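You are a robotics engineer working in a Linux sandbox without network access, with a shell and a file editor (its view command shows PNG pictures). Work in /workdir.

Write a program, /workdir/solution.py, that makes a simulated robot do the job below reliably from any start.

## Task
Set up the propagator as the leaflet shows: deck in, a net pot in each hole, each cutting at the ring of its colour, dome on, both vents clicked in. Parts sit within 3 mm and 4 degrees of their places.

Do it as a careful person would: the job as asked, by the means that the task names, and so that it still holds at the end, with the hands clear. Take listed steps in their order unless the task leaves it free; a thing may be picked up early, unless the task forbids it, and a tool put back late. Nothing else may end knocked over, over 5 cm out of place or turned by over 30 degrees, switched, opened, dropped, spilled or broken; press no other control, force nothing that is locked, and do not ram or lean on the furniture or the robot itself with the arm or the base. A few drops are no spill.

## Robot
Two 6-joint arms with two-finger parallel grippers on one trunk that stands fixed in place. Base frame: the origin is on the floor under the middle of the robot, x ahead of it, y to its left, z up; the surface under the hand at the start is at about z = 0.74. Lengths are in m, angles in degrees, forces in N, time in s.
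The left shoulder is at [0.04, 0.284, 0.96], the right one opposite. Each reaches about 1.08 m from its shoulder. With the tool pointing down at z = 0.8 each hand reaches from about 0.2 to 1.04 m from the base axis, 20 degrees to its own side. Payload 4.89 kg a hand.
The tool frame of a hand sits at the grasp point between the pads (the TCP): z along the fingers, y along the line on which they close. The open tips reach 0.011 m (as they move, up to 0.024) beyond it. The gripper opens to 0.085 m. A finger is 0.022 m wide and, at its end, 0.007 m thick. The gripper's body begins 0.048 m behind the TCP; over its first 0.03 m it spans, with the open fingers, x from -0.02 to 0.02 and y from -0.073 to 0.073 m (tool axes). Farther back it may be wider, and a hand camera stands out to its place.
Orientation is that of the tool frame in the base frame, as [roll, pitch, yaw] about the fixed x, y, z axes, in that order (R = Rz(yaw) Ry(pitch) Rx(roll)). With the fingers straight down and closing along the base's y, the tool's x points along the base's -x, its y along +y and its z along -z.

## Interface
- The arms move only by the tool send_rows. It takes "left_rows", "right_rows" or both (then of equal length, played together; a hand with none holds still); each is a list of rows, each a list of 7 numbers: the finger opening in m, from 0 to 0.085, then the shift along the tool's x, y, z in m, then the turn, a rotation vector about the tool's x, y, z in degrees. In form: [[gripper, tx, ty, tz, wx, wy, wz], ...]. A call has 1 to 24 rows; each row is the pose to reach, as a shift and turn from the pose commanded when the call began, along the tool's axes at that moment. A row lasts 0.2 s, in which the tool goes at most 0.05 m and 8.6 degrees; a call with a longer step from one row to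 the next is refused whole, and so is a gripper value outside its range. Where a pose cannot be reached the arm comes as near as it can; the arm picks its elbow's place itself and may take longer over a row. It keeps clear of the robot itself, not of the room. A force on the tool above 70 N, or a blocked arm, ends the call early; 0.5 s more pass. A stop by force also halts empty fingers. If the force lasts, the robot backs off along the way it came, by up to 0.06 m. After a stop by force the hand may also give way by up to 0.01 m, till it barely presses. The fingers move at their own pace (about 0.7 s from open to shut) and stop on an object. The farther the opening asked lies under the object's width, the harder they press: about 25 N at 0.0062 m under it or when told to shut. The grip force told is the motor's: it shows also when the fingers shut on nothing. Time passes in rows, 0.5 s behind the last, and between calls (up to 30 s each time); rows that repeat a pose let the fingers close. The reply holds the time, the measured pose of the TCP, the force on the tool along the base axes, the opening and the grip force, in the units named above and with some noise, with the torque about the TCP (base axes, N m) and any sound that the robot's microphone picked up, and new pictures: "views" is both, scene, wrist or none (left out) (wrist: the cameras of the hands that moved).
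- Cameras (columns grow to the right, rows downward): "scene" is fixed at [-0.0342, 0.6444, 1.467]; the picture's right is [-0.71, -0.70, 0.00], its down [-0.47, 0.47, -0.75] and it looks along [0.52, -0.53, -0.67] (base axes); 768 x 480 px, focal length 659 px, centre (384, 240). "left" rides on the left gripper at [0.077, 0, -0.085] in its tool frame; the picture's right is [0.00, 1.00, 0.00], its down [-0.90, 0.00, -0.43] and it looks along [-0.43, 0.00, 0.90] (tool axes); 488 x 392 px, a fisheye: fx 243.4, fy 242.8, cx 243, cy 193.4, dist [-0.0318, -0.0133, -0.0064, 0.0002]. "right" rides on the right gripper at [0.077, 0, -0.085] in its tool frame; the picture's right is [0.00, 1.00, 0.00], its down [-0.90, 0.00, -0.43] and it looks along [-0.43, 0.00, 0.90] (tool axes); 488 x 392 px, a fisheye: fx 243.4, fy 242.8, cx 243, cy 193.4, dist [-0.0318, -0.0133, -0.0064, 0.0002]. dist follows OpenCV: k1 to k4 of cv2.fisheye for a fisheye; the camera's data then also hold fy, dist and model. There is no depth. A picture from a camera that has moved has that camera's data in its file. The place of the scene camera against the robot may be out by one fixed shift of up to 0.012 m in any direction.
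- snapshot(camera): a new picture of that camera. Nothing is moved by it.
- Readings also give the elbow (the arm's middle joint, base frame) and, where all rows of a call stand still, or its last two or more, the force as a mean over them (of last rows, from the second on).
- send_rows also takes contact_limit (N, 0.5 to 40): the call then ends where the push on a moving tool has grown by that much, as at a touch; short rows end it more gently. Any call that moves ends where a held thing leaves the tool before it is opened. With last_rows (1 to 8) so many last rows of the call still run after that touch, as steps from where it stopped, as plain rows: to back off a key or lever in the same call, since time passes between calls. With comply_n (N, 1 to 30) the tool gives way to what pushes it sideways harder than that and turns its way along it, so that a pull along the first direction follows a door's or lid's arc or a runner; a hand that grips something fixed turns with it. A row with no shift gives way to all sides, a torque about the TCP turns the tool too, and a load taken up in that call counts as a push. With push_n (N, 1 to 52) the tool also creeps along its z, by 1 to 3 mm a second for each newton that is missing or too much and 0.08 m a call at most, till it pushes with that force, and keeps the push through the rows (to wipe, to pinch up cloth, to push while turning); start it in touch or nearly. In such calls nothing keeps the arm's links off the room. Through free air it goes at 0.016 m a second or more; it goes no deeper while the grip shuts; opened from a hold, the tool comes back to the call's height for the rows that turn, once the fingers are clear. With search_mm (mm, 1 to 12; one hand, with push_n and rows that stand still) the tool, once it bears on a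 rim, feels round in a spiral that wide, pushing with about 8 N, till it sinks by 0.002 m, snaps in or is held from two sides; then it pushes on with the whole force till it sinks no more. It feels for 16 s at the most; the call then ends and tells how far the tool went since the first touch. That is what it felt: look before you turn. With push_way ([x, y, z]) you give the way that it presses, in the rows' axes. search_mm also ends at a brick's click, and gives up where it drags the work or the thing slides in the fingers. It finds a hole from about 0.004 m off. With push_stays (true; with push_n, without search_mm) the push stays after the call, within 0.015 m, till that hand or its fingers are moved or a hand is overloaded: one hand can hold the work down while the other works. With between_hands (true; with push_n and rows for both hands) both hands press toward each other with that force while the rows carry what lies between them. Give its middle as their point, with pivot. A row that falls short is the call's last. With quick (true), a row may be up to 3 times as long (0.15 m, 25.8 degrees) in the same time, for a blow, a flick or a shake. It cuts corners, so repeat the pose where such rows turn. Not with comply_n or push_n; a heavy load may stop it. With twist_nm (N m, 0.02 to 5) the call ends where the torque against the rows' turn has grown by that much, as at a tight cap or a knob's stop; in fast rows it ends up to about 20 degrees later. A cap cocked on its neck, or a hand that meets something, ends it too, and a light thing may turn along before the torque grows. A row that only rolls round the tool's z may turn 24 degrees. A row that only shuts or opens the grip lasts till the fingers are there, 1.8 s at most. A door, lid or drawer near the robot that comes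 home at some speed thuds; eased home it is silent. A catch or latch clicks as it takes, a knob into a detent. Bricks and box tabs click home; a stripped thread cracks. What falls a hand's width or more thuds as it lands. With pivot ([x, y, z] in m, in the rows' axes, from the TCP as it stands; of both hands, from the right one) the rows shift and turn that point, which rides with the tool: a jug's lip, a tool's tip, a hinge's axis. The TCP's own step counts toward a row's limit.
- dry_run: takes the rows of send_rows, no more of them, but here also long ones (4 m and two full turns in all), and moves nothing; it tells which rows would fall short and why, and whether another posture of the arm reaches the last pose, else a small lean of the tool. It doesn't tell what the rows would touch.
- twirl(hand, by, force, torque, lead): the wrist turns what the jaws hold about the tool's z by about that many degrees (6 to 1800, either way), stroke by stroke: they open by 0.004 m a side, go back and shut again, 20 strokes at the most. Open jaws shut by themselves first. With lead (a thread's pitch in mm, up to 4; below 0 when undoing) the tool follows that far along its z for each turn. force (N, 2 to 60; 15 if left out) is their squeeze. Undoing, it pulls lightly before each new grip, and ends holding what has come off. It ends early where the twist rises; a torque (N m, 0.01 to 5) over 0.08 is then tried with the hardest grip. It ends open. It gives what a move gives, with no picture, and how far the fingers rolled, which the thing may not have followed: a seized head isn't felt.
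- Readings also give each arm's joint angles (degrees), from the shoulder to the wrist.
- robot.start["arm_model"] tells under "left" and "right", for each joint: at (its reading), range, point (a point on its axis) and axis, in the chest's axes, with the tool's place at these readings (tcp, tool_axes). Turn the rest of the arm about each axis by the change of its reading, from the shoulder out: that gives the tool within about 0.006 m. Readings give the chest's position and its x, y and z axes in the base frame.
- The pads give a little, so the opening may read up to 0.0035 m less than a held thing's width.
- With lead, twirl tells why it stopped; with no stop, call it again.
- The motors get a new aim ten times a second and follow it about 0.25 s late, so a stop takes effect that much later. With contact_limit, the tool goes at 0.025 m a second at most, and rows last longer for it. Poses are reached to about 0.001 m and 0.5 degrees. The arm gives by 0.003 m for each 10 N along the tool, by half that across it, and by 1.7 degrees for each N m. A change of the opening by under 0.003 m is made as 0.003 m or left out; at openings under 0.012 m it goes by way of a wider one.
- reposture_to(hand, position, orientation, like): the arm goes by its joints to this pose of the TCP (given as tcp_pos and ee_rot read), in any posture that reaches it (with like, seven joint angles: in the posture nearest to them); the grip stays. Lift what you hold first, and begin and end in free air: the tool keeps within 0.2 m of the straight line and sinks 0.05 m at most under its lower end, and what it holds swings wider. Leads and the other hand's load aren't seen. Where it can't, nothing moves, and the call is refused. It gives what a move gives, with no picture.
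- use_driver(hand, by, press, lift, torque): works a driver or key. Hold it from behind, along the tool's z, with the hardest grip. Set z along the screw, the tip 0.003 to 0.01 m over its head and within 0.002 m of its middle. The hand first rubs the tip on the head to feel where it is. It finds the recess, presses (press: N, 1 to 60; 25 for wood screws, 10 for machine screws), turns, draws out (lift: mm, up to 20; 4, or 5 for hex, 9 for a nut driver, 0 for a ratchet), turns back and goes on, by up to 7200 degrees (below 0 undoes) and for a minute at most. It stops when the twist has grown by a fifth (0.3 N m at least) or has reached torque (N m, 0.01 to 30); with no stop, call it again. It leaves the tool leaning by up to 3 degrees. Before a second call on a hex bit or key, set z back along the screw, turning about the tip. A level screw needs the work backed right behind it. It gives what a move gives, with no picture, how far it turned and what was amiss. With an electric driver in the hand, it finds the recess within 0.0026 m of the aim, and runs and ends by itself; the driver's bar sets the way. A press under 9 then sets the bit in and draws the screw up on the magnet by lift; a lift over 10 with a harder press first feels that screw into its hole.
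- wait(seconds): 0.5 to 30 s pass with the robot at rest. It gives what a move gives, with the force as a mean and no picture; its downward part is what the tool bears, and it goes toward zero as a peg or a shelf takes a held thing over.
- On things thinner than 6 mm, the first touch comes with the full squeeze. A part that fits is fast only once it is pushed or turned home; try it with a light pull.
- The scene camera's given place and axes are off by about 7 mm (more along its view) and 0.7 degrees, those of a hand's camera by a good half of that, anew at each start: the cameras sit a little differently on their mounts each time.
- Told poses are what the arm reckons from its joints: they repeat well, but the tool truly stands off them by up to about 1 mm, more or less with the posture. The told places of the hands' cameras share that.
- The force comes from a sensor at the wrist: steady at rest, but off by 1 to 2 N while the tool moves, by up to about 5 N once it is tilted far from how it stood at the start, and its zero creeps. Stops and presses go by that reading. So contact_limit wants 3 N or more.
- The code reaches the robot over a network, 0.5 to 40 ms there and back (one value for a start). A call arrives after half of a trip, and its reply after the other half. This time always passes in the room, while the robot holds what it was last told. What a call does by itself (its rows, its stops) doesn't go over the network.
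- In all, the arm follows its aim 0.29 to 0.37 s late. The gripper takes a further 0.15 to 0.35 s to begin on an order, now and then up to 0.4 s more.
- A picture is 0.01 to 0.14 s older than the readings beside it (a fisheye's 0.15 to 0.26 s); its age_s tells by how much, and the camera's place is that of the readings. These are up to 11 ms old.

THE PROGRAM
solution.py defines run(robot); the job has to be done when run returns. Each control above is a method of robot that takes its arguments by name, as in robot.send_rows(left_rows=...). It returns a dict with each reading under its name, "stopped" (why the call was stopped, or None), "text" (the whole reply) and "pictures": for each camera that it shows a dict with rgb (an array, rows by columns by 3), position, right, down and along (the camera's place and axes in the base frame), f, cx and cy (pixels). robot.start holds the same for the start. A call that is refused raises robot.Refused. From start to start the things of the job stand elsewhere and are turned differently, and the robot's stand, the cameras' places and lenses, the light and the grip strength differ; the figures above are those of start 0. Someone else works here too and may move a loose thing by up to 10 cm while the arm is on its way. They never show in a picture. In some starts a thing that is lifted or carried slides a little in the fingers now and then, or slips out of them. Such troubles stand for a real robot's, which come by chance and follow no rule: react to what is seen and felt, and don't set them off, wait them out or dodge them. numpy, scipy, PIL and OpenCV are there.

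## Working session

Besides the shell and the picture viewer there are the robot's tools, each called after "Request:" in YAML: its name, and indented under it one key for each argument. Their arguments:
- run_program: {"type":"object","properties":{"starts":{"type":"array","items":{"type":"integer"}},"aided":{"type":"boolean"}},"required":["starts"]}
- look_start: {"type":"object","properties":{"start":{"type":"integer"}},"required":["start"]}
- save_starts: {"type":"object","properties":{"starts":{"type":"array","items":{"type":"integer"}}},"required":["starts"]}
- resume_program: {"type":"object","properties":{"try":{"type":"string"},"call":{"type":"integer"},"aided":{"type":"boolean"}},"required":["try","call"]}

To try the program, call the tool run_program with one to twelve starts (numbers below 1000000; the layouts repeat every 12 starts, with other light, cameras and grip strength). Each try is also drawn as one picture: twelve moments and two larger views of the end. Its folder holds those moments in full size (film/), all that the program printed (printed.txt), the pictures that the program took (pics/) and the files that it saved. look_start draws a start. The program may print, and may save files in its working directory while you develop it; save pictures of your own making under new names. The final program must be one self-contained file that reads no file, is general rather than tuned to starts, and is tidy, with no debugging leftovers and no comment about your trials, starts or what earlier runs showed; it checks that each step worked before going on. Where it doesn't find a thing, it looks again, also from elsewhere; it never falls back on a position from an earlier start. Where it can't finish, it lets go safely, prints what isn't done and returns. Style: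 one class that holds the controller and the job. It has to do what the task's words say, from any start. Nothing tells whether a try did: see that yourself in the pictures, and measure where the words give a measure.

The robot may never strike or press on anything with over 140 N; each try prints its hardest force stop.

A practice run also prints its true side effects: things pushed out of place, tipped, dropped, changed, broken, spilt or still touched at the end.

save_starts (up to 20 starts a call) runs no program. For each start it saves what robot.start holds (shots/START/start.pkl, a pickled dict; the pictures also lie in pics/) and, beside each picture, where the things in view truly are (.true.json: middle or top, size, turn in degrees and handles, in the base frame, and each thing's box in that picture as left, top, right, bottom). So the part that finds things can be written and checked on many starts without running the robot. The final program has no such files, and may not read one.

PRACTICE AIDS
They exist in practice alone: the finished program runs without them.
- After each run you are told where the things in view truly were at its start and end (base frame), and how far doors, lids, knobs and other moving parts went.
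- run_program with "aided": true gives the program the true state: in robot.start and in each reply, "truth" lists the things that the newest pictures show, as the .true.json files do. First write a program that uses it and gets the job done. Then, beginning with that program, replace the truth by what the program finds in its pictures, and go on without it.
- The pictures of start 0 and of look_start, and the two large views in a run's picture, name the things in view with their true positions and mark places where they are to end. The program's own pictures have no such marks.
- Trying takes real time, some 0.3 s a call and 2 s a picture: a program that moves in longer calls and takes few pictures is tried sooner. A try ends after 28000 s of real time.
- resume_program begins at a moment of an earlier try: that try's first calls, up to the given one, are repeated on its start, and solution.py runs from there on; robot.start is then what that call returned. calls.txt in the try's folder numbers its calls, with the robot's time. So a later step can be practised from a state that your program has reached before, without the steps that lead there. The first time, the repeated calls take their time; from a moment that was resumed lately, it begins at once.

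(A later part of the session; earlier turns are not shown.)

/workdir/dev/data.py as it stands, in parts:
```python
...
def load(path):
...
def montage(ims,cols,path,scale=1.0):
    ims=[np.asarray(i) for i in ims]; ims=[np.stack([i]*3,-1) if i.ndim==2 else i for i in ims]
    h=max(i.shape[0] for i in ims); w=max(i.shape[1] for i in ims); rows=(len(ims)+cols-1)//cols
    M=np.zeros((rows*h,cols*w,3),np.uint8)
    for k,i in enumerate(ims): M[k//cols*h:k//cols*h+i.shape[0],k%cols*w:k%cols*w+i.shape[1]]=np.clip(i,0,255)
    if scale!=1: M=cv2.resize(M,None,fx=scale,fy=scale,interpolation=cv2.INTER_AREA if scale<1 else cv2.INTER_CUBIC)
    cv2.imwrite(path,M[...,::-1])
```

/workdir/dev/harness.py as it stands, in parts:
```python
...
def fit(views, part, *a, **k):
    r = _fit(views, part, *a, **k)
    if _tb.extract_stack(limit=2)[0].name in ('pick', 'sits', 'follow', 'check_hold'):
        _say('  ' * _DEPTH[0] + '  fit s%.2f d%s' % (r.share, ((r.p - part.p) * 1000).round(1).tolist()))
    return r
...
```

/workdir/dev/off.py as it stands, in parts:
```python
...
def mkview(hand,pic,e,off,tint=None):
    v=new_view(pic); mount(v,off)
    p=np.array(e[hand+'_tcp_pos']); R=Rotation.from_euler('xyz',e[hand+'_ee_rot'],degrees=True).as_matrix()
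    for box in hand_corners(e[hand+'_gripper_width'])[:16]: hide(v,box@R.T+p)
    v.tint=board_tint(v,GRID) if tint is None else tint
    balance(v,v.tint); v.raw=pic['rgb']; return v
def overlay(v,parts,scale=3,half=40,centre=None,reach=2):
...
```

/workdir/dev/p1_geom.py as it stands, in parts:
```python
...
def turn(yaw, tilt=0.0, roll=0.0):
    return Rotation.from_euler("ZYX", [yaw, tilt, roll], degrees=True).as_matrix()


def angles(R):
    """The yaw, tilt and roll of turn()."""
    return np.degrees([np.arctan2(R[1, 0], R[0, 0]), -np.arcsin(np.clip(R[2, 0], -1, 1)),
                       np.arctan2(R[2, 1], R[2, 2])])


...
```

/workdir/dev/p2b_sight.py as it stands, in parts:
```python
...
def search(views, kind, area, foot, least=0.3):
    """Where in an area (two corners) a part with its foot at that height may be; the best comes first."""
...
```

```bash
cd /workdir; cat dev/p2b_sight.py dev/harness.py dev/build.sh
```

```text
# ---------------------------------------------------------------- pictures

def new_view(picture):
    """A hand camera's picture, with the camera's told place."""
    u, _, vt = np.linalg.svd(np.array([picture["right"], picture["down"], picture["along"]], float).T)
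    view = Record(told_p=np.array(picture["position"], float), told_R=u @ vt, lens=np.array(picture["dist"], float),
                  focus=np.array([picture["f"], picture["fy"]]), centre=np.array([picture["cx"], picture["cy"]]),
                  rgb=cv2.GaussianBlur(np.asarray(picture["rgb"], np.float32), (0, 0), 0.6), shows={})
    view.seen = np.zeros(view.rgb.shape[:2], np.float32)
    cv2.circle(view.seen, tuple(int(c) for c in view.centre), int(0.93 * picture["f"]), 1, -1)
    view.seen[:3] = view.seen[-3:] = 0
    return view


def mount(view, offset):
    """Sets the camera's true place from its offset (shift and turn) on the hand."""
    view.p, view.R = view.told_p + view.told_R @ offset[:3], view.told_R @ about(offset[3:])


def project(view, points):
    local = (points - view.p) @ view.R
    off = np.hypot(local[..., 0], local[..., 1]) + 1e-12
    angle = np.minimum(np.arctan2(off, local[..., 2]), 1.3)
    square, k = angle * angle, view.lens
    bent = angle * (1 + square * (k[0] + square * (k[1] + square * (k[2] + square * k[3]))))
    return view.centre + view.focus * local[..., :2] * (bent / off)[..., None]


def sample(image, pixels):
    grid = pixels.astype(np.float32).reshape(-1, pixels.shape[-2], 2)
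    return cv2.remap(image, grid, None, cv2.INTER_LINEAR).reshape(pixels.shape[:-1] + image.shape[2:])


def hide(view, points, margin=4):
    """Marks what a convex body covers as not seen."""
    hull = cv2.convexHull(project(view, points).astype(np.int32))
    cv2.fillConvexPoly(view.seen, hull, 0)
    cv2.polylines(view.seen, [hull], True, 0, 2 * margin)


def board_tint(view, points):
    """The colour of the board, which is the most common bright one at these points."""
    pixels = project(view, points)
    rgb = sample(view.rgb, pixels)[sample(view.seen, pixels) > 0.99]
    low, high = np.percentile(rgb.sum(1), [50, 85])
    tint = np.median(rgb[(rgb.sum(1) >= low) & (rgb.sum(1) <= high)], 0)
    return tint / tint.mean()


def balance(view, tint):
    """Takes the camera's colour cast and exposure out of a picture."""
    rgb = view.rgb / tint
    light = rgb.mean(2)
    plain = (view.seen > 0) & (np.ptp(rgb, axis=2) < 0.12 * light)
    view.rgb = rgb / np.percentile(light[plain if plain.sum() > 2000 else view.seen > 0], 80)


def hues(rgb):
    light = rgb.mean(-1)
    return light, (rgb[..., 0] - rgb[..., 1]) / (light + 0.1), (rgb[..., 1] - rgb[..., 2]) / (light + 0.1)


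def shows(view, colour):
    if colour not in view.shows:
        view.shows[colour] = COLOURS[colour](*hues(view.rgb)).astype(np.float32)
    return view.shows[colour]


def shown(views, colour, points, least=1):
    """How well each point shows a colour, as a mean over the views that see it."""
    total = count = 0
    for view in views:
        pixels = project(view, points)
        seen = sample(view.seen, pixels)
        total, count = total + seen * sample(shows(view, colour), pixels), count + seen
    return total / np.maximum(count, least)


def search(views, kind, area, foot, least=0.3):
    """Where in an area (two corners) a part with its foot at that height may be; the best comes first."""
    shape, cell = SHAPES[kind], 0.002
    xs, ys = (np.arange(low, high, cell) for low, high in zip(*area))
    grid = np.stack([*np.meshgrid(xs, ys, indexing="ij"), np.full((len(xs), len(ys)), foot + shape.middle)], -1)
    maps = {colour: shown(views, colour, grid, min(len(views), 2)) for colour in {mark[0] for mark in shape.marks}}
    half = int(max(np.linalg.norm(points[:, :2], axis=1).max() for _, points, _ in shape.marks) / cell) + 2
    yaws, scores = np.arange(0, shape.period, 6), []
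    for yaw in yaws:
        kernels = {colour: np.zeros((2 * half + 1,) * 2, np.float32) for colour in maps}
        for colour, points, weight in shape.marks:
            cells = np.round(points @ turn(yaw).T / cell).astype(int) + half
            np.add.at(kernels[colour], (cells[:, 0], cells[:, 1]), weight / len(points))
        scores.append(sum(cv2.filter2D(maps[c], -1, kernels[c], borderType=cv2.BORDER_CONSTANT) for c in maps))
    best, yaw = cv2.GaussianBlur(np.max(scores, 0), (0, 0), 1), yaws[np.argmax(scores, 0)]
    peaks = np.argwhere((best > least) & (best == cv2.dilate(best, np.ones((19, 19), np.uint8))))
    found = [Record(kind=kind, p=np.array([xs[i], ys[j], foot]), R=turn(yaw[i, j]), score=best[i, j]) for i, j in peaks]
    return sorted(found, key=lambda part: -part.score)[:16]


# ---------------------------------------------------------------- fitting outlines

def outline(corners, eye):
    """Points round the outline of a convex body as seen from a place, in order."""
    ahead = unit(corners.mean(0) - eye)
    side = unit(np.cross(ahead, np.eye(3)[np.argmin(np.abs(ahead))]))
    local = (corners - eye) @ np.array([side, np.cross(ahead, side), ahead]).T
    order = cv2.convexHull((1000 * local[:, :2] / local[:, 2:]).astype(np.float32), returnPoints=False).ravel()
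    return dense(corners[order], max(0.0025, np.ptp(corners, axis=0).max() / 40))


def edges(view, part, reach):
    """Points of a part's outline, their normals in the picture, and how far along them (pixels) the edge is."""
    eye = (view.p - part.p) @ part.R
    loops = [(colour, outline(corners, eye)) for colour, corners in SHAPES[part.kind].pieces]
    flat = [project(view, placed(part, points)) for _, points in loops]
    steps, rows = np.arange(-reach - 2, reach + 2.1, 0.5), []
    for (colour, points), pixels in zip(loops, flat):
        along = unit(np.roll(pixels, -1, 0) - np.roll(pixels, 1, 0))
        normals = along[:, ::-1] * [1, -1]
        lines = pixels[:, None] + normals[:, None] * steps[:, None]
        rgb = sum(sample(view.rgb, lines + shift * along[:, None]) for shift in (-1, 0, 1)) / 3
        inside = COLOURS[colour](*hues(rgb))
        contrast = np.linalg.norm(rgb[:, 6:-2] ** 2 - rgb[:, 2:-6] ** 2, axis=2)
        fall = ramp(inside[:, :-8] - inside[:, 8:], 0.05, 0.5) * sample(view.seen, lines[:, 4:-4])
        usable = sample(view.seen, pixels[:, None] + normals[:, None] * [[-3], [3]]).min(1) > 0.99
        usable &= points[:, 2] >= getattr(part, "sunk", -1)
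        if part.kind == "pot":                                          # flange and body hide each other's edges
            other = flat[pixels is flat[0]].astype(np.float32)
            usable &= [cv2.pointPolygonTest(other, point, False) < 0 for point in (pixels + 1.5 * normals).tolist()]
        if part.kind == "cutting":                                      # leaves hide the plug, and a stand its foot
            leaf = sample(shows(view, "leaf"), lines)
            fall *= 1 - leaf[:, 8:]
            usable &= leaf[:, len(steps) // 2 - 4:len(steps) // 2 + 3].max(1) < 0.5
            usable &= (colour == "brown") if lean(part.R) > 30 else (points[:, 2] > 0.008)
        strength = np.cbrt(contrast) * fall * np.exp(-0.5 * (steps[4:-4] / (1.5 * reach)) ** 2)
        each, best = np.arange(len(points)), strength.argmax(1)
        near = np.clip(best[:, None] + np.arange(-2, 3), 1, contrast.shape[1] - 2)
        top = near[each, contrast[each[:, None], near].argmax(1)]
        a, b, c = (contrast[each, top + shift] for shift in (-1, 0, 1))
        offsets = steps[4:-4][top] + 0.5 * np.clip(0.5 * (a - c) / np.minimum(a - 2 * b + c, -1e-6), -1, 1)
        offsets[(strength[each, best] < 0.07) | (b < 0.015)] = np.nan
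        rows.append(np.c_[points, normals, offsets][usable])
    rows = np.vstack(rows)
    return rows[:, :3], rows[:, 3:5], rows[:, 5]


def fit(views, part, shift=0.01, swing=10.0, axes=np.eye(3), reaches=(7, 5, 3, 2, 2), offset=None):
    """The part, moved so that its outline lies on the edges in the views.

    shift and swing tell how far it may be off, along and about the axes. Where the camera's offset
    is given, that is fitted too. The result's share is how much of the outline was found.
    """
    part = altered(part)
    middle = SHAPES[part.kind].middle * UP
    spread = np.r_[np.ones(3) * shift, np.radians(np.ones(3) * swing), 0.4,
                   [1e-7] * 6 if offset is None else [0.006] * 3 + [0.01] * 3]
    total = np.zeros(13)                    # pose, the edges' bias in pixels, and the camera's offset
    for reach in reaches:
        rows, misses = [], []
        for view in views:
            points, normals, offsets = edges(view, part, reach)
            points = placed(part, points)
            moved = project(view, points + 1e-5 * np.eye(4, 3)[:, None])
            slopes = ((moved[:3] - moved[3]) * normals).sum(2).T / 1e-5
            rows.append(np.c_[slopes @ axes, np.cross(points - placed(part, middle), slopes) @ axes, np.ones(len(points)),
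                              -slopes @ view.R, -np.cross(points - view.p, slopes) @ view.R])
            misses.append(offsets - total[6])
        J, miss = np.vstack(rows) * spread, np.concatenate(misses)
        J, wanted, step = J[~np.isnan(miss)], miss[~np.isnan(miss)], np.zeros(13)
        for scale in (1.0, 0.6, 0.35, 0.3):
            weight = 1.5 / (1 + ((wanted - J @ step) / (scale * reach)) ** 2) ** 2
            step = np.linalg.solve(J.T @ (J * weight[:, None]) + np.eye(13), J.T @ (weight * wanted) - total / spread)
        part.share = (np.abs(wanted - J @ step) < 1.0).sum() / max(len(miss), 20)
        step *= spread
        total += step
        centre = placed(part, middle) + axes @ step[:3]
        part.R = about(axes @ step[3:6]) @ part.R
        part.p = centre - part.R @ middle
        if offset is not None:
            offset += step[7:]
            for view in views:
                mount(view, offset)
    return part


def spin_leaves(views, part):
    """Turns a cutting about its stem to where its leaves are seen, and names their colour."""
    turns = np.array([part.R @ turn(yaw) for yaw in range(0, 360, 10)])
    window = np.indices((160, 160)).T - 80.0
    leafy, seen, yellow, masks = [], [], [], np.zeros((len(turns), len(views), 160, 160), np.uint8)
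    for index, view in enumerate(views):
        centre, zoom = project(view, placed(part, 0.082 * UP)), 0.15 / np.linalg.norm(view.p - placed(part, 0.082 * UP))
        pixels = centre + zoom * window
        seen.append(sample(view.seen, pixels))
        leafy.append(sample(shows(view, "leaf"), pixels) * seen[-1])
        yellow.append(hues(sample(view.rgb, pixels))[2])
        for mask, R in zip(masks[:, index], turns):
            for blade in (project(view, BLADES @ R.T + part.p) - centre) / zoom + 80.5:
                cv2.fillConvexPoly(mask, cv2.convexHull(blade.astype(np.int32)), 1)
    covered, area = (np.array([np.sum(maps, where=mask > 0) for mask in masks]) for maps in (np.array(leafy), np.array(seen)))
    scores = covered - 0.4 * area
    best = np.argmax(scores + 0.5 * (np.roll(scores, 1) + np.roll(scores, -1)))
    part.R, part.leafy = turns[best], covered[best] / max(area[best], 1)
    low, high = np.percentile(np.r_[np.array(yellow)[(masks[best] > 0) & (np.array(leafy) > 0.5)], 0.0], [50, 85])
    part.colour = "purple" if low < -0.05 else "lime" if high > 0.48 else "marbled"
    part.yellow = high
    return part


def facing(views, point, count=6):
    """The nearest views that see a point."""
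    seeing = [view for view in views if sample(view.seen, project(view, point[None]))[0] > 0.99]
    return sorted(seeing, key=lambda view: np.linalg.norm(view.p - point))[:count]


def petals(views, part):
    """How plainly a vent's top shows its six slots."""
    ring = circle(0.0095, 0.016, count=36)
    lights = [sample(view.rgb, project(view, placed(part, ring))).mean(1) for view in views]
    return float(np.mean([abs(np.fft.fft(light)[6]) / light.sum() for light in lights]))


def identify(views, guess):
    """The pose of a small part that search() found, whether it stands or lies; None if it is not such a part."""
    shape = SHAPES[guess.kind]
    middle = shape.middle * UP
    views = facing(views, placed(guess, middle))
    if len(views) < 2:
        return None
    cube = placed(guess, middle) + (np.indices((13, 13, 13)).reshape(3, -1).T - [6, 6, 7]) * 0.004
    centre = np.average(cube, 0, shown(views, shape.pieces[0][0], cube, 2) ** 6 + 1e-9)
    poses = [np.eye(3)] + [turn(yaw, 84) for yaw in range(0, 360, 30)] + [DOWN]
    trials = [Record(kind=guess.kind, colour=None, p=centre - R @ middle, R=R) for R in poses]
    if guess.kind == "cutting":
        trials[1:] = sorted(trials[1:-1], key=lambda part: -shown(views, "leaf", placed(part, LEAVES)).mean())[:3]
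    fits = []
    for part in trials:
        part = fit(views, part, swing=2.0 if part.kind == "vent" and lean(part.R) % 180 == 0 else 12.0)
        part.score = part.share
        if part.kind == "cutting":
            part.score *= ramp(spin_leaves(views, part).leafy, 0.1, 0.5)
        if part.kind == "vent":
            part.petals = petals(views[:2], part)
            part.score *= 0.8 + 0.6 * ramp(part.petals, 0.015, 0.035) * (lean(part.R) < 20)
        fits.append(part)
        if part.score > 0.8:
            break
    part = max(fits, key=lambda part: part.score)
    return part if part.score > 0.5 else None


# ==== DEV HARNESS ====
import pickle as _pk, time as _tm, traceback as _tb
_LOG = None
def _say(*a):
    print(*a, file=_LOG, flush=True)
class _Proxy:
    def __init__(s, r):
        s._r = r; s.start = r.start; s.Refused = r.Refused; s.n = 0; s.truth = r.start.get('truth') or []; s.t = 0
        s.f = open('log.pkl', 'wb') if not getattr(r, 'replay', 0) else None; s._log('start', {}, r.start)
    def _log(s, name, kw, d):
        if s.f is None: return
        e = {k: v for k, v in d.items() if k != 'pictures'}
        e['pictures'] = {c: {k: (cv2.imencode('.png', np.ascontiguousarray(v))[1] if k == 'rgb' else v) for k, v in p.items()} for c, p in d.get('pictures', {}).items()}
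        _pk.dump((name, kw, e), s.f); s.f.flush()
    def __getattr__(s, name):
        fn = getattr(s._r, name)
        def call(**kw):
            d = fn(**kw); s.n += 1; s._log(name, kw, d); s.t = d.get('time_s', s.t)
            if d.get('truth'): s.truth = d['truth']
            h = 'left' if 'left_rows' in kw else 'right'
            if d.get('stopped'): _say('      [%d] STOPPED %s' % (s.n, d['stopped'][:110]), np.round(d[h + '_tcp_pos'], 4), np.round(d[h + '_wrist_force'], 1))
            if d.get('heard'): _say('      [%d] heard %s' % (s.n, d['heard']), np.round(d[h + '_tcp_pos'], 4), np.round(d[h + '_wrist_force'], 1))
            return d
        return call
_MID = {'pot': .0195, 'cutting': .052, 'vent': .0095, 'deck': .0135, 'dome': .06, 'base': .0285}
def _fmt(x, c=None):
    if isinstance(x, Record) and hasattr(x, 'kind'):
        s = '<%s %s y%.1f l%.1f' % (getattr(x, 'colour', None) or x.kind, (x.p * 1000).round(1).tolist(), angles(x.R)[0], lean(x.R))
        if hasattr(x, 'share'): s += ' s%.2f' % x.share
        T = [t for t in (c.robot.truth if c else []) if x.kind in t['name']]
        if T:
            m = placed(x, _MID[x.kind] * UP); t = min(T, key=lambda t: np.linalg.norm(m - t['centre']))
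            if np.linalg.norm(m - t['centre']) < .04: s += ' err%s t%d' % (((m - t['centre']) * 1000).round(1).tolist(), t['tilt'])
        return s + '>'
    if isinstance(x, Record): return 'view'
    if isinstance(x, np.ndarray): return str((x * 1000).round(1).tolist()) if x.ndim == 1 else 'R%s' % angles(x @ DOWN).round(1).tolist()
    if isinstance(x, (list, tuple)): return '[' + ' '.join(_fmt(y, c) for y in x[:3]) + (' ..%d' % len(x) if len(x) > 3 else '') + ']'
    if isinstance(x, float): return '%.4g' % x
    return str(x)
_DEPTH = [0]; _C = [None]
def _wrap(name, after=None):
    fn = getattr(Propagator, name)
    def w(self, *a, **k):
        ind = '  ' * _DEPTH[0]; _DEPTH[0] += 1
        if name in ('fill', 'put_in_base', 'right', 'recover', 'begin', 'pick'): _say(ind + '[%d %.0fs] > %s %s %s' % (self.robot.n, self.robot.t, self.hand, name, ' '.join(_fmt(x, self) for x in a)))
        try: r = fn(self, *a, **k)
        except Trouble as e:
            _say(ind + '[%d] !! %s: %s' % (self.robot.n, name, e)); raise
        finally: _DEPTH[0] -= 1
        if name not in ('fill', 'put_in_base', 'right', 'recover', 'begin'):
            _say(ind + '[%d] %s(%s) = %s %s' % (self.robot.n, name, ' '.join(_fmt(x) for x in a if isinstance(x, (str, int))), _fmt(r, self), after(self) if after else ''))
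        return r
    setattr(Propagator, name, w)
def _held(c): return 'held %s w%.1f -> %s' % (_fmt(c.held), c.width() * 1000, _fmt(outer(c.held, *c.pose()), c))
for _n, _a in dict(fill=None, put_in_base=None, right=None, recover=None, begin=None, pick=_held, check_hold=_held, follow=None, locate=None, sits=None, way_in=None, release=None, inspect=lambda c: _fmt(c.loose[-1], c),
                   click=lambda c: _fmt(c.pose()[0]), lower=lambda c: _fmt(c.pose()[0]) + ' f%s' % np.round(c.reading[c.hand + '_wrist_force'], 1).tolist(),
                   calibrate=lambda c: 'off %s board %.4f' % (_fmt(c.offset[c.hand]), c.board),
                   survey=lambda c: ''.join('\n        ' + _fmt(p, c) + ' %.2f' % p.score for p in c.loose + [c.big[k] for k in ('dome',) if k in c.big])).items():
    if hasattr(Propagator, _n): _wrap(_n, _a)
_fit = fit
def fit(views, part, *a, **k):
    r = _fit(views, part, *a, **k)
    if _tb.extract_stack(limit=2)[0].name in ('pick', 'sits', 'follow', 'check_hold'):
        _say('  ' * _DEPTH[0] + '  fit s%.2f d%s' % (r.share, ((r.p - part.p) * 1000).round(1).tolist()))
    return r
def run(robot):
    global _LOG
    _LOG = open('dbg.txt', 'w'); t0 = _tm.time()
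    c = _C[0] = Propagator(_Proxy(robot))
    try: c.run()
    except Exception:
        _say(_tb.format_exc()); print(_tb.format_exc()[-700:])
    _say('END calls %d sim %.0f s real %.0f s' % (c.robot.n, c.robot.t, _tm.time() - t0))
#!/bin/bash
cd /workdir/dev
if [ "$1" = final ]; then cat p1_geom.py p2a_parts.py p2b_sight.py p3_job.py > ../solution.py
else cat p1_geom.py p2a_parts.py p2b_sight.py p3_job.py harness.py $1 > ../solution.py; fi
python -m py_compile ../solution.py && wc -l ../solution.py
```

```bash
cd /workdir; sed -n 228,360p dev/p3_job.py
```

```text
        seat = {"base": 0.0, "deck": DECK_SEAT, "dome": DOME_SEAT}[kind]
        return (apart(part.p, [0, 0]) < 0.0035 and abs(part.p[2] - seat) < 0.003
                and abs(wrap(angles(part.R)[0], 180)) < 3 and lean(self.big[kind].R) < 3)

    def calibrate(self):
        """Finds how the camera sits on the hand, and the board's height, from the deck's rings seen from five sides."""
        for place in ((0.56, 0.15), (0.5, 0.35), (0.64, 0.0), (0.45, -0.1)):
            deck = self.spot(self.overview(*place), "deck")
            if deck:
                side, offset = SIDES[self.hand], np.zeros(6)
                views = [view for yaw, tilt, distance in ((80, 25, 0.26), (40, -15, 0.28), (0, 15, 0.3), (-40, 30, 0.26),
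                                                          (-100, 0, 0.26))
                         for view in self.look(deck.p, distance, yaw * side, tilt)]
                deck = fit(views, deck, 0.02, (2, 2, 10), reaches=(9, 8, 6, 4, 3, 2, 2), offset=offset) if views else deck
                if len(views) > 3 and deck.share > 0.8:
                    self.offset[self.hand] = offset
                    if deck.p[2] < self.board + DECK_SEAT / 2 or self.in_base("deck"):
                        self.board = deck.p[2] - DECK_SEAT * self.in_base("deck")
                    return self.note(deck)
        raise Trouble("the deck is not to be seen")

    def survey(self, wide=False):
        """Finds the loose parts on the working hand's side."""
        side = SIDES[self.hand]
        stops = [(-0.15, 0.0), (0.0, 0.13), (-0.15, 0.17), (-0.15, 0.33), (0.0, 0.32), (-0.08, 0.47)]
        if wide:
            stops = [(0.03, 0.0), (-0.2, -0.04), (-0.08, 0.1), (-0.24, 0.14), (0.06, 0.22), (-0.1, 0.27), (-0.24, 0.34),
                     (0.04, 0.45), (-0.16, 0.5), (-0.05, 0.6)]
        views = [view for x, y in stops
                 for view in self.look(np.r_[self.centre[:2] + [x, side * y], self.board], 0.3, 0, 12 if x < -0.1 else 22)]
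        low, high = sorted(self.centre[1] + side * np.array([-0.2, 0.75]))
        area, base = ((0.22, low), (self.centre[0] + 0.25, high)), self.big["base"]
        found = []
        for kind in ("pot", "cutting", "vent"):
            guesses = [(guess, self.board) for guess in search(views, kind, area, self.board, 0.42)]
            guesses += [(guess, self.board + DOME_SEAT) for guess in
                        search(views, kind, (base.p[:2] - 0.12, base.p[:2] + 0.12), self.board + DOME_SEAT, 0.42)]
            for guess, level in guesses:
                over_base = (np.abs((guess.p - base.p) @ base.R)[:2] < [0.1, 0.07]).all()
                part = identify(views, guess) if over_base == (level > self.board) else None
                if part and self.is_loose(part, level, found):
                    found.append(part)
        self.loose = found + [part for part in self.loose if not low + 0.03 < part.p[1] < high - 0.03
                              and all(apart(part.p, other.p) > 0.025 for other in found)]
        self.surveys[self.hand] = views
        if not self.in_base("dome"):
            dome = self.spot(views, "dome")
            if dome and dome.share > 0.55:
                self.big["dome"] = dome

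    def is_loose(self, part, level, others):
        """Whether a part that was seen is new and rests on something. One that stands is set straight."""
        middle, lowest = placed(part, SHAPES[part.kind].middle * UP), skin(part)[:, 2].min()
        if level == self.board and not -BOARD - 0.007 < lowest - level < 0.008:
            return False
        if lean(part.R) < 10 and level == self.board:
            part.R = turn(angles(part.R)[0])
            part.p = np.r_[middle[:2], level - BOARD * (part.p[2] < level - 0.55 * BOARD)]
        known = others + [self.seat(kind, index) for kind, index in self.seated]
        return all(other.kind != part.kind or np.linalg.norm(placed(other, SHAPES[part.kind].middle * UP) - middle) > 0.02
                   for other in known)

    def seat(self, kind, index):
        """A small part as it is to sit in a hole of the deck or the dome."""
        holder, hole = (self.big["dome"], VENT_HOLES[index]) if kind == "vent" else (self.big["deck"], HOLES[index][1])
        return Record(kind=kind, p=placed(holder, hole - SUNK[kind] * UP), R=np.eye(3), sunk=SUNK[kind] - 0.003)

    def follow(self, kind, view):
        """Brings a big part's place up to date from one more view, or looks for it anew."""
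        part = fit([view], self.big[kind], (0.004, 0.004, 0.0003), (0.05, 0.05, 1 if kind == "dome" else 3))
        if part.share > 0.55 and apart(part.p, self.big[kind].p) < 0.008:
            return self.note(part)
        return None

    def sits(self, kind, index, views):
        """Whether a small part is seen to sit in its hole."""
        seat = self.seat(kind, index)
        part = fit(views, seat, (0.002, 0.002, 0.0005 if len(views) < 2 else 0.003), 1.5, reaches=(4, 3, 2, 2))
        return part.share > 0.5 and np.linalg.norm(placed(part, seat.sunk * UP) - placed(seat, seat.sunk * UP)) < 0.0028

    # ------------------------------------------------------------ planning

    def room(self, p, R, openings, points):
        """The least gap round the hand at a pose, up to 12 mm; far below zero if it is in the bench or the robot."""
        corners = hand_corners(openings[0])[4:].reshape(-1, 3) @ R.T + p
        floor = np.where(corners[:, 0] < BEAM[0], BEAM[1], self.board + 0.008)
        behind = corners[np.abs(corners[:, 1] - self.centre[1]) < 0.25] - [self.centre[0] + 0.13, 0, self.board]
        in_leaflet = lean(R @ DOWN) > 10 and (behind[:, 0] > 0.4 * behind[:, 2]).any()
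        if (corners[:, 2] < floor).any() or in_leaflet:
            return -1.0
        local = (points - p) @ R
        local = local[(np.abs(local[:, :2]) < [0.115, 0.09]).all(1) & (local[:, 2] < 0.04)]
        spoilt = any(apart(p, q) < 0.015 and np.trace(R.T @ Q) > 2.85 for q, Q in self.blocked)
        return min([0.012] + [gap(local, hand_bars(opening)) for opening in openings]) - 0.01 * spoilt

    def grasp(self, part, yaw, tilt):
        """The tool pose that takes a part, with the tips above what it rests on."""
        grip, R = GRIPS[part.kind], tool(yaw, tilt)
        touch = placed(part, grip.z * UP)
        spare = touch[2] - skin(part)[:, 2].min() - 0.003 - 0.011 * abs(R[2, 0])
        return touch - R[:, 2] * (tips(grip.width) - min(grip.depth, spare / abs(R[2, 2]))), R

    def grasps(self, part):
        """The ways (yaw, tilt) to take a part, the best first."""
        grip, (spin, pitch, _), tipped = GRIPS[part.kind], angles(part.R), lean(part.R)
        if part.kind in ("deck", "dome"):
            ways = [(wrap(spin), pitch, 0.0), (wrap(spin + 180), -pitch, 0.0)]
        elif tipped < 10 and part.kind == "cutting":                   # the knuckles have to pass the leaves
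            ways = [(wrap(spin + half + off), 0.0, abs(off - 5) * 2e-4) for half in (0, 180) for off in range(-23, 34, 7)]
        elif tipped < 10:
            ways = [(yaw, 0.0, 0.0) for yaw in range(-100, 101, 10)]
        else:
            heading = np.degrees(np.arctan2(part.R[1, 2], part.R[0, 2]))
            best = min(tipped, 45)
            ways = [(wrap(heading + half + off), tilt * (-1 if half else 1), (best - tilt) * 1e-4 + abs(off) * 3e-4)
                    for half in (0, 180) for tilt in np.linspace(0, best, 7) for off in ((0,) if tipped < 150 else (0, 45, 90, 135))]
        points = skin(*self.things(but=part), *([part] if part.kind == "cutting" and tipped >= 10 else []))
        points = points[np.linalg.norm(points - placed(part, 0.021 * UP), axis=1) > 0.03] if tipped >= 10 else points
        rated = []
        for yaw, tilt, cost in ways:
            p, R = self.grasp(part, yaw, tilt)
            room = self.room(p, R, (grip.wide, grip.width), points)
            if room > -0.012 and self.reaches(p, R):
                rated.append((3 * min(room, 0.004) + room / 3 - cost - max(abs(yaw) - 60, 0) * 4e-5, yaw, tilt))
        return [way[1:] for way in sorted(rated, reverse=True)]

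    def holding(self, held, place, yaw, tipped=0.0):
        """The tool pose that brings a held round part to a place, upright or tipped by so much."""
        axis = DOWN @ held.R[:, 2]
        own = np.degrees(np.arctan2(axis[0], axis[2]))
        R = tool(yaw, min(wrap(tipped - own), wrap(-tipped - own), key=abs))
        return place - R @ held.p, R
```

```bash
cd /workdir; ls runs/011_start4 | head; wc runs/011_start4/dbg.txt; head -70 runs/011_start4/dbg.txt | cut -c1-220; echo ...; tail -40 runs/011_start4/dbg.txt | cut -c1-220
```

```text
calls.txt
dbg.txt
film
film.png
pics
printed.txt
solution.py
  269  2892 18006 runs/011_start4/dbg.txt
[0 0s] > None begin 
  [13] calibrate() = <deck [594.5, -273.1, 749.5] y90.0 l0.2 s0.98 err[-0.5, 1.8, 1.0] t0> off [2.9, -1.9, 1.6, -7.8, -2.6, -0.0] board 0.7495
  [19] locate(base) = <base [589.9, -8.2, 748.4] y90.1 l0.4 s0.98 err[0.0, 1.6, -0.1] t0> 
[19 34s] > right put_in_base deck
  [19 34s] > right pick <deck [594.5, -273.1, 749.5] y90.0 l0.2 s0.98 err[-0.5, 1.8, 1.0] t0> -90.01 0.2402
      fit s1.00 d[0.5, -0.2, -0.5]
    [25] lower() = True [595.3, -273.3, 782.6] f[0.6, 0.4, 1.2]
  [27] pick() = None held <deck [-0.2, 0.0, 33.5] y-0.1 l179.6 s1.00> w6.1 -> <deck [595.0, -273.4, 779.4] y90.0 l0.1 s1.00 err[-0.0, 1.6, -0.1] t0>
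      fit s0.92 d[-0.4, -0.1, -0.2]
  [30] check_hold() = view held <deck [-0.3, -0.4, 33.7] y-0.1 l179.5 s0.92> w6.1 -> <deck [468.9, -8.8, 869.2] y90.0 l0.1 s0.92 err[-0.1, 1.3, -0.3] t0>
      fit s1.00 d[-0.9, 0.0, 0.1]
  [30] follow(base) = <base [589.0, -8.2, 748.4] y90.6 l0.4 s1.00 err[-0.9, 1.6, -0.1] t0> 
      fit s0.97 d[-0.0, 0.1, 0.1]
  [32] check_hold() = view held <deck [-0.2, -0.4, 33.6] y-0.0 l179.5 s0.97> w6.1 -> <deck [589.1, -7.8, 869.2] y90.4 l0.2 s0.97 err[-0.9, 1.2, 0.7] t0>
      [35] STOPPED stopped in row 9 (right hand): the force on the tool changed by as much as was asked; the commanded pose now l [ 0.5897 -0.0081  0.8246] [0.8 0.4 0.4]
  [35] lower() = True [589.7, -8.1, 824.6] f[0.8, 0.4, 0.4]
  [37] release() = <deck [589.2, -8.0, 791.0] y90.4 l0.1 s0.97 err[-0.8, 2.0, 0.5] t0> 
  [42] locate(deck) = <deck [589.0, -8.0, 791.4] y90.3 l0.4 s0.98 err[-1.0, 1.9, 0.9] t0> 
[42 77s] > right fill pot 0
  [55] calibrate() = <deck [587.6, -9.5, 791.4] y90.0 l0.4 s0.98 err[-2.3, 0.5, 0.9] t0> off [-0.7, 0.8, 6.7, -1.9, 5.2, 4.1] board 0.7494
  [67] survey(False) = None 
        <pot [433.8, 336.8, 749.4] y-5.7 l0.0 s0.92 err[-1.2, 0.8, 0.9] t0> 0.92
        <pot [439.6, 125.9, 749.4] y-6.5 l0.0 s0.90 err[-2.4, 0.9, 0.9] t0> 0.90
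        <pot [417.0, 404.8, 749.4] y-3.3 l0.0 s0.93 err[-1.0, 0.8, 0.9] t0> 0.93
        <pot [373.6, 249.3, 749.4] y-6.4 l0.0 s0.90 err[-1.4, 1.3, 0.9] t0> 0.90
        <pot [432.3, 61.0, 749.4] y0.5 l0.0 s0.86 err[-2.7, 1.0, 0.9] t0> 0.86
        <pot [369.7, 104.2, 749.4] y-0.9 l0.0 s0.87 err[-2.3, 1.2, 0.9] t0> 0.87
        <purple [464.7, -121.7, 749.4] y-46.0 l0.0 s0.88 err[-3.3, 1.3, 0.4] t0> 0.88
        <marbled [377.4, -61.1, 749.4] y-77.4 l0.0 s0.86 err[-2.6, 1.9, 0.4] t0> 0.86
        <lime [431.2, -199.7, 749.4] y-4.8 l0.0 s0.89 err[-3.8, 3.3, 0.4] t0> 0.89
        <vent [457.2, -7.3, 749.4] y-0.1 l0.0 s0.78 err[-2.8, 0.7, 0.9] t0> 1.10
        <vent [401.4, -7.1, 749.4] y0.1 l0.0 s0.85> 1.19
        <dome [615.2, 259.2, 747.9] y50.7 l0.4 s0.78 err[-1.0, -0.4, -1.1] t0> 0.97
  [80] survey(False) = None 
        <pot [371.6, 104.7, 749.4] y0.1 l0.0 s0.95 err[-0.4, 1.7, 0.9] t0> 0.95
        <pot [434.5, 61.6, 749.4] y2.0 l0.0 s0.90 err[-0.5, 1.6, 0.9] t0> 0.90
        <pot [441.5, 126.6, 749.4] y-1.2 l0.0 s0.92 err[-0.5, 1.6, 0.9] t0> 0.92
        <purple [472.5, -290.2, 749.4] y155.9 l0.0 s0.86 err[-0.5, 1.8, 0.4] t0> 0.86
        <purple [467.6, -121.2, 749.4] y-36.1 l0.0 s0.85 err[-0.4, 1.8, 0.4] t0> 0.85
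        <lime [434.5, -201.5, 749.4] y-1.8 l0.0 s0.79 err[-0.5, 1.5, 0.4] t0> 0.79
        <lime [469.6, -413.2, 749.4] y-34.4 l0.0 s0.87 err[-0.4, 1.8, 0.4] t0> 0.87
        <marbled [381.6, -271.0, 749.4] y52.0 l0.0 s0.86 err[-0.4, 2.0, 0.4] t0> 0.86
        <marbled [379.8, -61.2, 749.4] y-78.7 l0.0 s0.83 err[-0.2, 1.8, 0.4] t0> 0.83
        <vent [459.9, -6.3, 749.4] y0.1 l0.0 s0.81 err[-0.1, 1.7, 0.9] t0> 1.14
        <vent [403.6, -6.0, 749.4] y0.0 l0.0 s0.69> 0.97
        <pot [433.8, 336.8, 749.4] y-5.7 l0.0 s0.92 err[-1.2, 0.8, 0.9] t0> 0.92
        <pot [417.0, 404.8, 749.4] y-3.3 l0.0 s0.93 err[-1.0, 0.8, 0.9] t0> 0.93
        <pot [373.6, 249.3, 749.4] y-6.4 l0.0 s0.90 err[-1.4, 1.3, 0.9] t0> 0.90
        <dome [615.2, 259.2, 747.9] y50.7 l0.4 s0.78 err[-1.0, -0.4, -1.1] t0> 0.97
  [80 139s] > right pick <pot [434.5, 61.6, 749.4] y2.0 l0.0 s0.90 err[-0.5, 1.6, 0.9] t0> -50 0
      fit s1.00 d[0.2, 0.1, -0.0]
    [85] lower() = True [435.0, 62.0, 800.9] f[0.3, 0.4, 0.1]
  [87] pick(-50) = None held <pot [-0.2, -0.3, 51.9] y127.9 l179.5 s1.00> w40.7 -> <pot [435.2, 62.2, 779.1] y2.0 l0.4 s1.00 err[-0.7, 1.3, 0.6] t1>
  [87] way_in(pot 0) = 40 
      fit s0.75 d[0.6, 1.5, -0.1]
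  [90] check_hold() = view held <pot [-1.6, 0.5, 52.0] y127.9 l178.5 s0.75> w40.7 -> <pot [620.9, 52.5, 834.8] y92.1 l1.5 s0.75 err[-0.0, 1.0, 0.3] t1>
      fit s0.98 d[1.4, 1.5, -0.3]
  [90] follow(deck) = <deck [589.0, -8.0, 791.2] y90.3 l0.4 s0.98 err[-0.9, 2.0, 0.7] t0> 
  [93] lower() = True [619.9, 50.3, 819.9] f[0.7, 0.1, 0.0]
  [95] release() = <pot [621.3, 52.4, 768.0] y92.0 l0.7 s0.75 err[-0.7, 1.7, 8.5] t0> 
      fit s0.96 d[-0.1, -0.2, -0.2]
  [96] follow(deck) = <deck [588.9, -8.1, 791.0] y90.3 l0.4 s0.96 err[-1.0, 1.8, 0.5] t0> 
      fit s1.00 d[-0.5, 0.3, 0.0]
  [96] sits(pot 0) = True 
[96 172s] > right fill pot 1
  [98 177s] > left pick <pot [441.5, 126.6, 749.4] y-1.2 l0.0 s0.92 err[-0.5, 1.6, 0.9] t0> 60 0
      fit s0.97 d[-0.9, -0.7, 0.0]
    [103] lower() = True [440.9, 126.1, 800.8] f[0.6, -0.4, 0.4]
  [105] pick(60) = None held <pot [0.1, -0.1, 51.5] y-118.5 l179.7 s0.97> w41.4 -> <pot [440.4, 125.8, 779.1] y-1.2 l0.1 s0.97 err[-0.6, -0.3, 0.6] t0>
  [105] way_in(pot 1) = -40 
...
  [280] way_in(cutting 5) = 40 
      fit s0.67 d[1.1, 2.2, 0.0]
  [283] check_hold() = view held <purple [-2.0, 1.1, 58.1] y5.1 l179.9 s0.67> w30.4 -> <purple [557.9, -66.2, 838.6] y-145.2 l0.4 s0.67 err[0.7, 1.7, 0.6] t0>
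      fit s0.94 d[0.0, 0.1, 0.1]
  [283] follow(deck) = <deck [588.6, -8.0, 791.4] y90.1 l0.4 s0.94 err[-0.4, 1.9, 0.9] t0> 
  [286] lower() = True [555.2, -70.2, 824.0] f[1.1, 0.2, -0.5]
  [288] release() = <purple [556.2, -67.9, 766.0] y-144.7 l0.4 s0.67 err[-0.1, 2.0, 2.0] t0> 
      fit s0.82 d[-0.1, -0.1, 0.1]
  [289] follow(deck) = <deck [588.5, -8.1, 791.5] y90.1 l0.4 s0.82 err[-0.5, 1.8, 1.0] t0> 
      fit s0.89 d[0.5, 0.3, -0.1]
  [289] sits(cutting 5) = True 
[289 519s] > right put_in_base dome
  [302] !! locate: the base is not to be seen
[302] !! put_in_base: the base is not to be seen
[302 548s] > left recover 
[304 550s] > left put_in_base dome
  [316] !! locate: the base is not to be seen
[316] !! put_in_base: the base is not to be seen
[316 571s] > left recover 
[318 573s] > left put_in_base dome
  [330] !! locate: the base is not to be seen
[330] !! put_in_base: the base is not to be seen
[330 595s] > left recover 
[332 597s] > left put_in_base dome
  [344] !! locate: the base is not to be seen
[344] !! put_in_base: the base is not to be seen
[344 619s] > left recover 
[346 621s] > left put_in_base dome
  [358] !! locate: the base is not to be seen
[358] !! put_in_base: the base is not to be seen
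[358 644s] > left recover 
[360 646s] > left put_in_base dome
  [372] !! locate: the base is not to be seen
[372] !! put_in_base: the base is not to be seen
[372 668s] > left recover 
[374 670s] > left put_in_base dome
  [386] !! locate: the base is not to be seen
[386] !! put_in_base: the base is not to be seen
[386 693s] > left recover 
END calls 389 sim 698 s real 940 s
```

View /workdir/runs/011_start4/film.png

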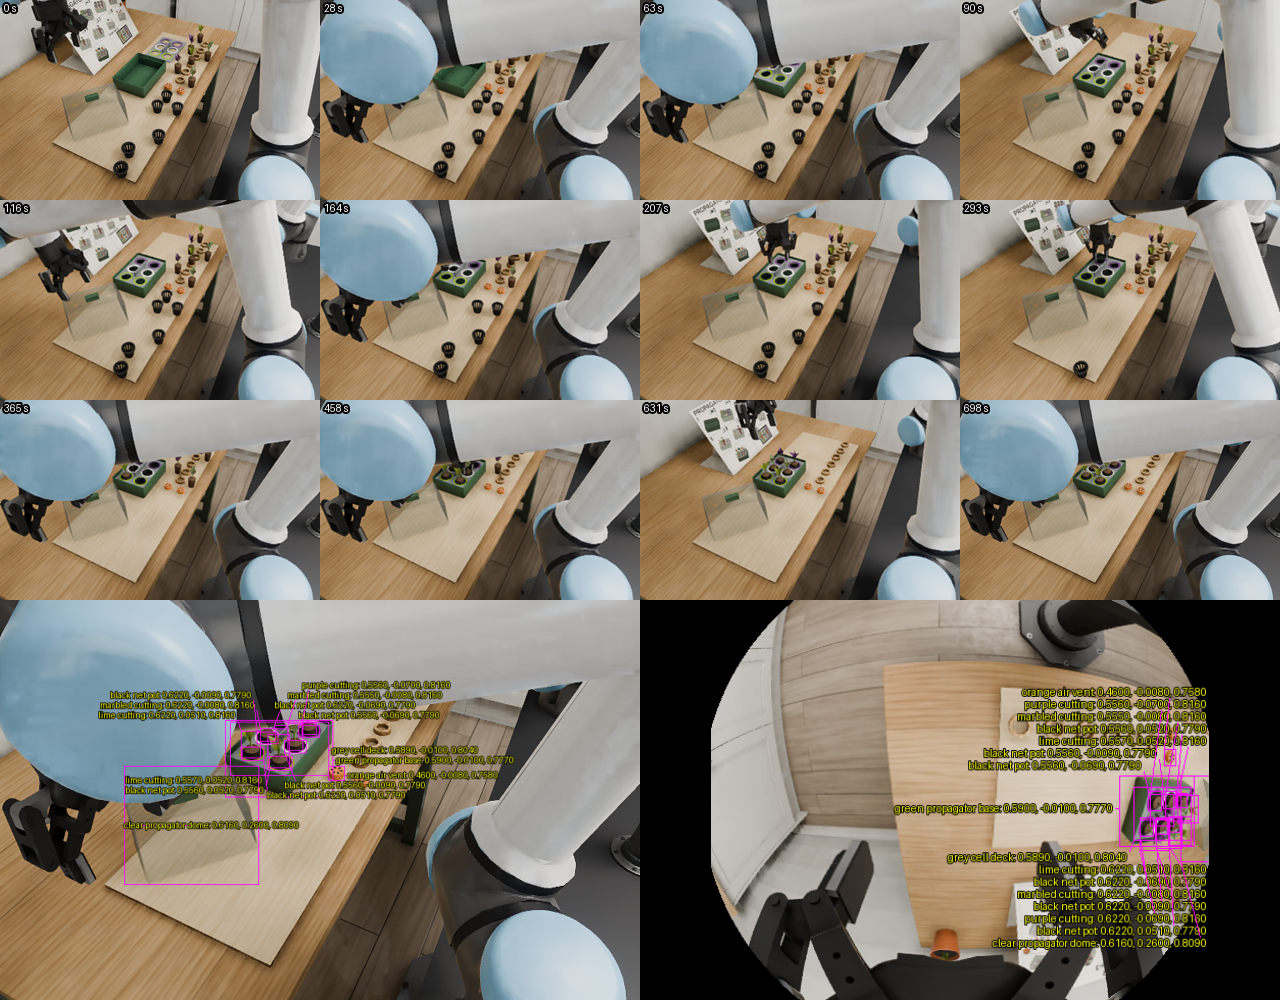

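```bash
cd /workdir; cat dev/data.py dev/off.py; ls runs/011_start4/ runs/011_start4/pics | tail -30; cat lst.py
```

```text
import pickle, cv2, numpy as np
def load(path):
    out=[]
    with open(path,'rb') as f:
        while True:
            try: name,kw,e=pickle.load(f)
            except EOFError: break
            for p in e.get('pictures',{}).values(): p['rgb']=cv2.imdecode(p['rgb'],1)
            out.append((name,kw,e))
    return out
def montage(ims,cols,path,scale=1.0):
    ims=[np.asarray(i) for i in ims]; ims=[np.stack([i]*3,-1) if i.ndim==2 else i for i in ims]
    h=max(i.shape[0] for i in ims); w=max(i.shape[1] for i in ims); rows=(len(ims)+cols-1)//cols
    M=np.zeros((rows*h,cols*w,3),np.uint8)
    for k,i in enumerate(ims): M[k//cols*h:k//cols*h+i.shape[0],k%cols*w:k%cols*w+i.shape[1]]=np.clip(i,0,255)
    if scale!=1: M=cv2.resize(M,None,fx=scale,fy=scale,interpolation=cv2.INTER_AREA if scale<1 else cv2.INTER_CUBIC)
    cv2.imwrite(path,M[...,::-1])
"""offline loader: execs the parts"""
import pickle, sys, time
from data import *
exec(''.join(open('/workdir/dev/'+f).read() for f in ('p1_geom.py','p2a_parts.py','p2b_sight.py')))
np.set_printoptions(linewidth=220,suppress=True)
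GRID=np.stack([*np.meshgrid(np.linspace(.42,.66,25),np.linspace(-.4,.4,80)),np.full((80,25),.745)],-1)
def mkview(hand,pic,e,off,tint=None):
    v=new_view(pic); mount(v,off)
    p=np.array(e[hand+'_tcp_pos']); R=Rotation.from_euler('xyz',e[hand+'_ee_rot'],degrees=True).as_matrix()
    for box in hand_corners(e[hand+'_gripper_width'])[:16]: hide(v,box@R.T+p)
    v.tint=board_tint(v,GRID) if tint is None else tint
    balance(v,v.tint); v.raw=pic['rgb']; return v
def overlay(v,parts,scale=3,half=40,centre=None,reach=2):
    c=project(v,placed(parts[0],SHAPES[parts[0].kind].middle*UP)) if centre is None else np.array(centre,float)
    M=np.array([[scale,0,scale*(half-c[0])],[0,scale,scale*(half-c[1])]])
    im=cv2.warpAffine(np.clip(v.rgb*200*(0.6+0.4*v.seen[...,None]),0,255).astype(np.uint8),M,(int(2*half*scale),)*2,flags=cv2.INTER_CUBIC)
    def dot(u,col):
        u=M[:,:2]@u+M[:,2]; cv2.circle(im,(int(u[0]*16),int(u[1]*16)),14,col,-1,cv2.LINE_AA,4)
    for part in parts:
        P,n,o=edges(v,part,reach); uv=project(v,placed(part,P))
        for u,a,b in zip(uv,n,o): dot(u,(0,255,0) if abs(b)<0.9 else (255,0,0))
        if part.kind=='cutting':
            for u in project(v,placed(part,LEAVES)): dot(u,(0,200,255))
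    return im
402_left.json
402_left.png
404_left.json
404_left.png
406_left.json
406_left.png
410_left.json
410_left.png
412_left.json
412_left.png
414_left.json
414_left.png
416_left.json
416_left.png
418_left.json
418_left.png
421_left.json
421_left.png
425_left.json
425_left.png
427_left.json
427_left.png
429_left.json
429_left.png
431_left.json
431_left.png
433_left.json
433_left.png
435_left.json
435_left.png
import json,pickle,sys
for i in map(int,sys.argv[1:]):
    th={}
    for c in ['scene','left','right']:
        for t in json.load(open(f'shots/{i}/pics/000_{c}.true.json'))['things']:
            th[(t['name'],tuple(t['centre']))]=t
    d=pickle.load(open(f'shots/{i}/start.pkl','rb'))
    print('== start',i,d['left_tcp_pos'],d['left_ee_rot'],d['right_tcp_pos'],d['right_ee_rot'],d['chest position'], d['chest axes'][0])
    for k in sorted(th):
        t=th[k]; print('  ',t['name'],t['centre'],t['yaw'],t['tilt'],t['foot_top_z'],{a:b for a,b in t.items() if a not in('name','centre','yaw','tilt','foot_top_z','box','size')} or '')
```

```bash
cd /workdir/dev; export OMP_NUM_THREADS=1 OPENBLAS_NUM_THREADS=1; cat > u1.py <<'E'
from off import *
L=load('../runs/011_start4/log.pkl')
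pickle.dump([(i,n,e) for i,(n,k,e) in enumerate(L) if e.get('pictures') and i>0],open('/tmp/r11.pkl','wb'))
off=np.array([-0.7,0.8,6.7,-1.9,5.2,4.1])/1000
V={i:mkview('left',e['pictures']['left'],e,off) for i,(n,k,e) in enumerate(L) if i>0 and 'left' in e.get('pictures',{}) and (i>289 and i<304 or 55<i<68)}
print(list(V))
base=Record(kind='base',p=np.array([.590,-.0098,.7485]),R=turn(90))
dome=Record(kind='dome',p=np.array([.616,.2596,.749]),R=turn(50.7))
ids=[i for i in V if i>289][:4]
vs=[V[i] for i in ids]
for k in ('base','deck'):
    for foot in (.7494,.7914):
        print(k,foot,[(g.p.round(3),round(angles(g.R)[0]),round(g.score,2)) for g in search(vs[:2],k,((.4,-.2),(.8,.2)),foot,0.2)[:3]])
b=fit(vs[:2],base,(.02,.02,.01),(1,1,10),reaches=(12,10,7,5,3,2,2)); print(b.p,angles(b.R),b.share)
montage([overlay(v,[b],2,150) for v in vs[:2]],2,'/tmp/a.png')
for t in L[0][2]['truth']:
    if 'dome' in t['name']: print(t)
E
timeout 300 python u1.py
```

```text
Traceback (most recent call last):
  File "/workdir/dev/u1.py", line 2, in <module>
    L=load('../runs/011_start4/log.pkl')
  File "/workdir/dev/data.py", line 4, in load
    with open(path,'rb') as f:
         ~~~~^^^^^^^^^^^
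FileNotFoundError: [Errno 2] No such file or directory: '../runs/011_start4/log.pkl'
```

View /tmp/a.png

```text
The path /tmp/a.png does not exist. Please provide a valid path.
```

```bash
cd /workdir/runs/011_start4; ls -la . ; ls pics | wc -l; cat pics/402_left.json; sed -n '1,12p;300,312p' calls.txt | cut -c1-250; ls -la ../010_start12
```

```text
total 1824
drwxr-xr-x  4 agent agent    4096 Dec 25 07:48 .
drwxr-xr-x 23 agent agent    4096 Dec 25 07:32 ..
-rw-r--r--  1 agent agent    8394 Jan  1  1970 calls.txt
-rw-r--r--  1 agent agent   18006 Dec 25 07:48 dbg.txt
drwxr-xr-x  2 agent agent    4096 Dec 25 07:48 film
-rw-r--r--  1 agent agent 1735964 Jan  1  1970 film.png
drwxr-xr-x  2 agent agent   12288 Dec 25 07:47 pics
-rw-r--r--  1 agent agent     294 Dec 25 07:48 printed.txt
-rw-r--r--  1 agent agent   65380 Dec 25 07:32 solution.py
226
{"position": [0.422, 0.3792, 1.1725], "right": [-0.0021, 1.0, 0.0034], "down": [0.9839, 0.0015, 0.1789], "along": [0.1789, 0.0037, -0.9839], "f": 243.4, "cx": 243.0, "cy": 193.4, "fy": 242.8, "dist": [-0.0318, -0.0133, -0.0064, 0.0002], "model": "fisheye", "age_s": 0.197}1 2.2 s send_rows
2 4.1 s send_rows
3 4.9 s send_rows
4 10.5 s send_rows
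5 11.3 s send_rows
6 13.5 s send_rows
7 14.3 s send_rows
8 16.4 s send_rows
9 17.2 s send_rows
10 19.1 s send_rows
11 19.9 s send_rows
12 22.4 s send_rows
300 544.8 s send_rows
301 547.3 s send_rows
302 548.1 s send_rows
303 549.3 s send_rows
304 550.1 s send_rows
305 552.1 s send_rows
306 552.9 s send_rows
307 555.9 s send_rows
308 556.7 s send_rows
309 559.6 s send_rows
310 560.5 s send_rows
311 562.7 s send_rows
312 563.5 s send_rows
total 7492
drwxr-xr-x  4 agent agent    4096 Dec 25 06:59 .
drwxr-xr-x 23 agent agent    4096 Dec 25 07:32 ..
-rw-r--r--  1 agent agent     367 Jan  1  1970 calls.txt
drwxr-xr-x  2 agent agent    4096 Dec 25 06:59 film
-rw-r--r--  1 agent agent 1514628 Jan  1  1970 film.png
-rw-r--r--  1 agent agent 6117210 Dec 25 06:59 log.pkl
drwxr-xr-x  2 agent agent    4096 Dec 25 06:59 pics
-rw-r--r--  1 agent agent     535 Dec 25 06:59 printed.txt
-rw-r--r--  1 agent agent    8692 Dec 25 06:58 solution.py
```

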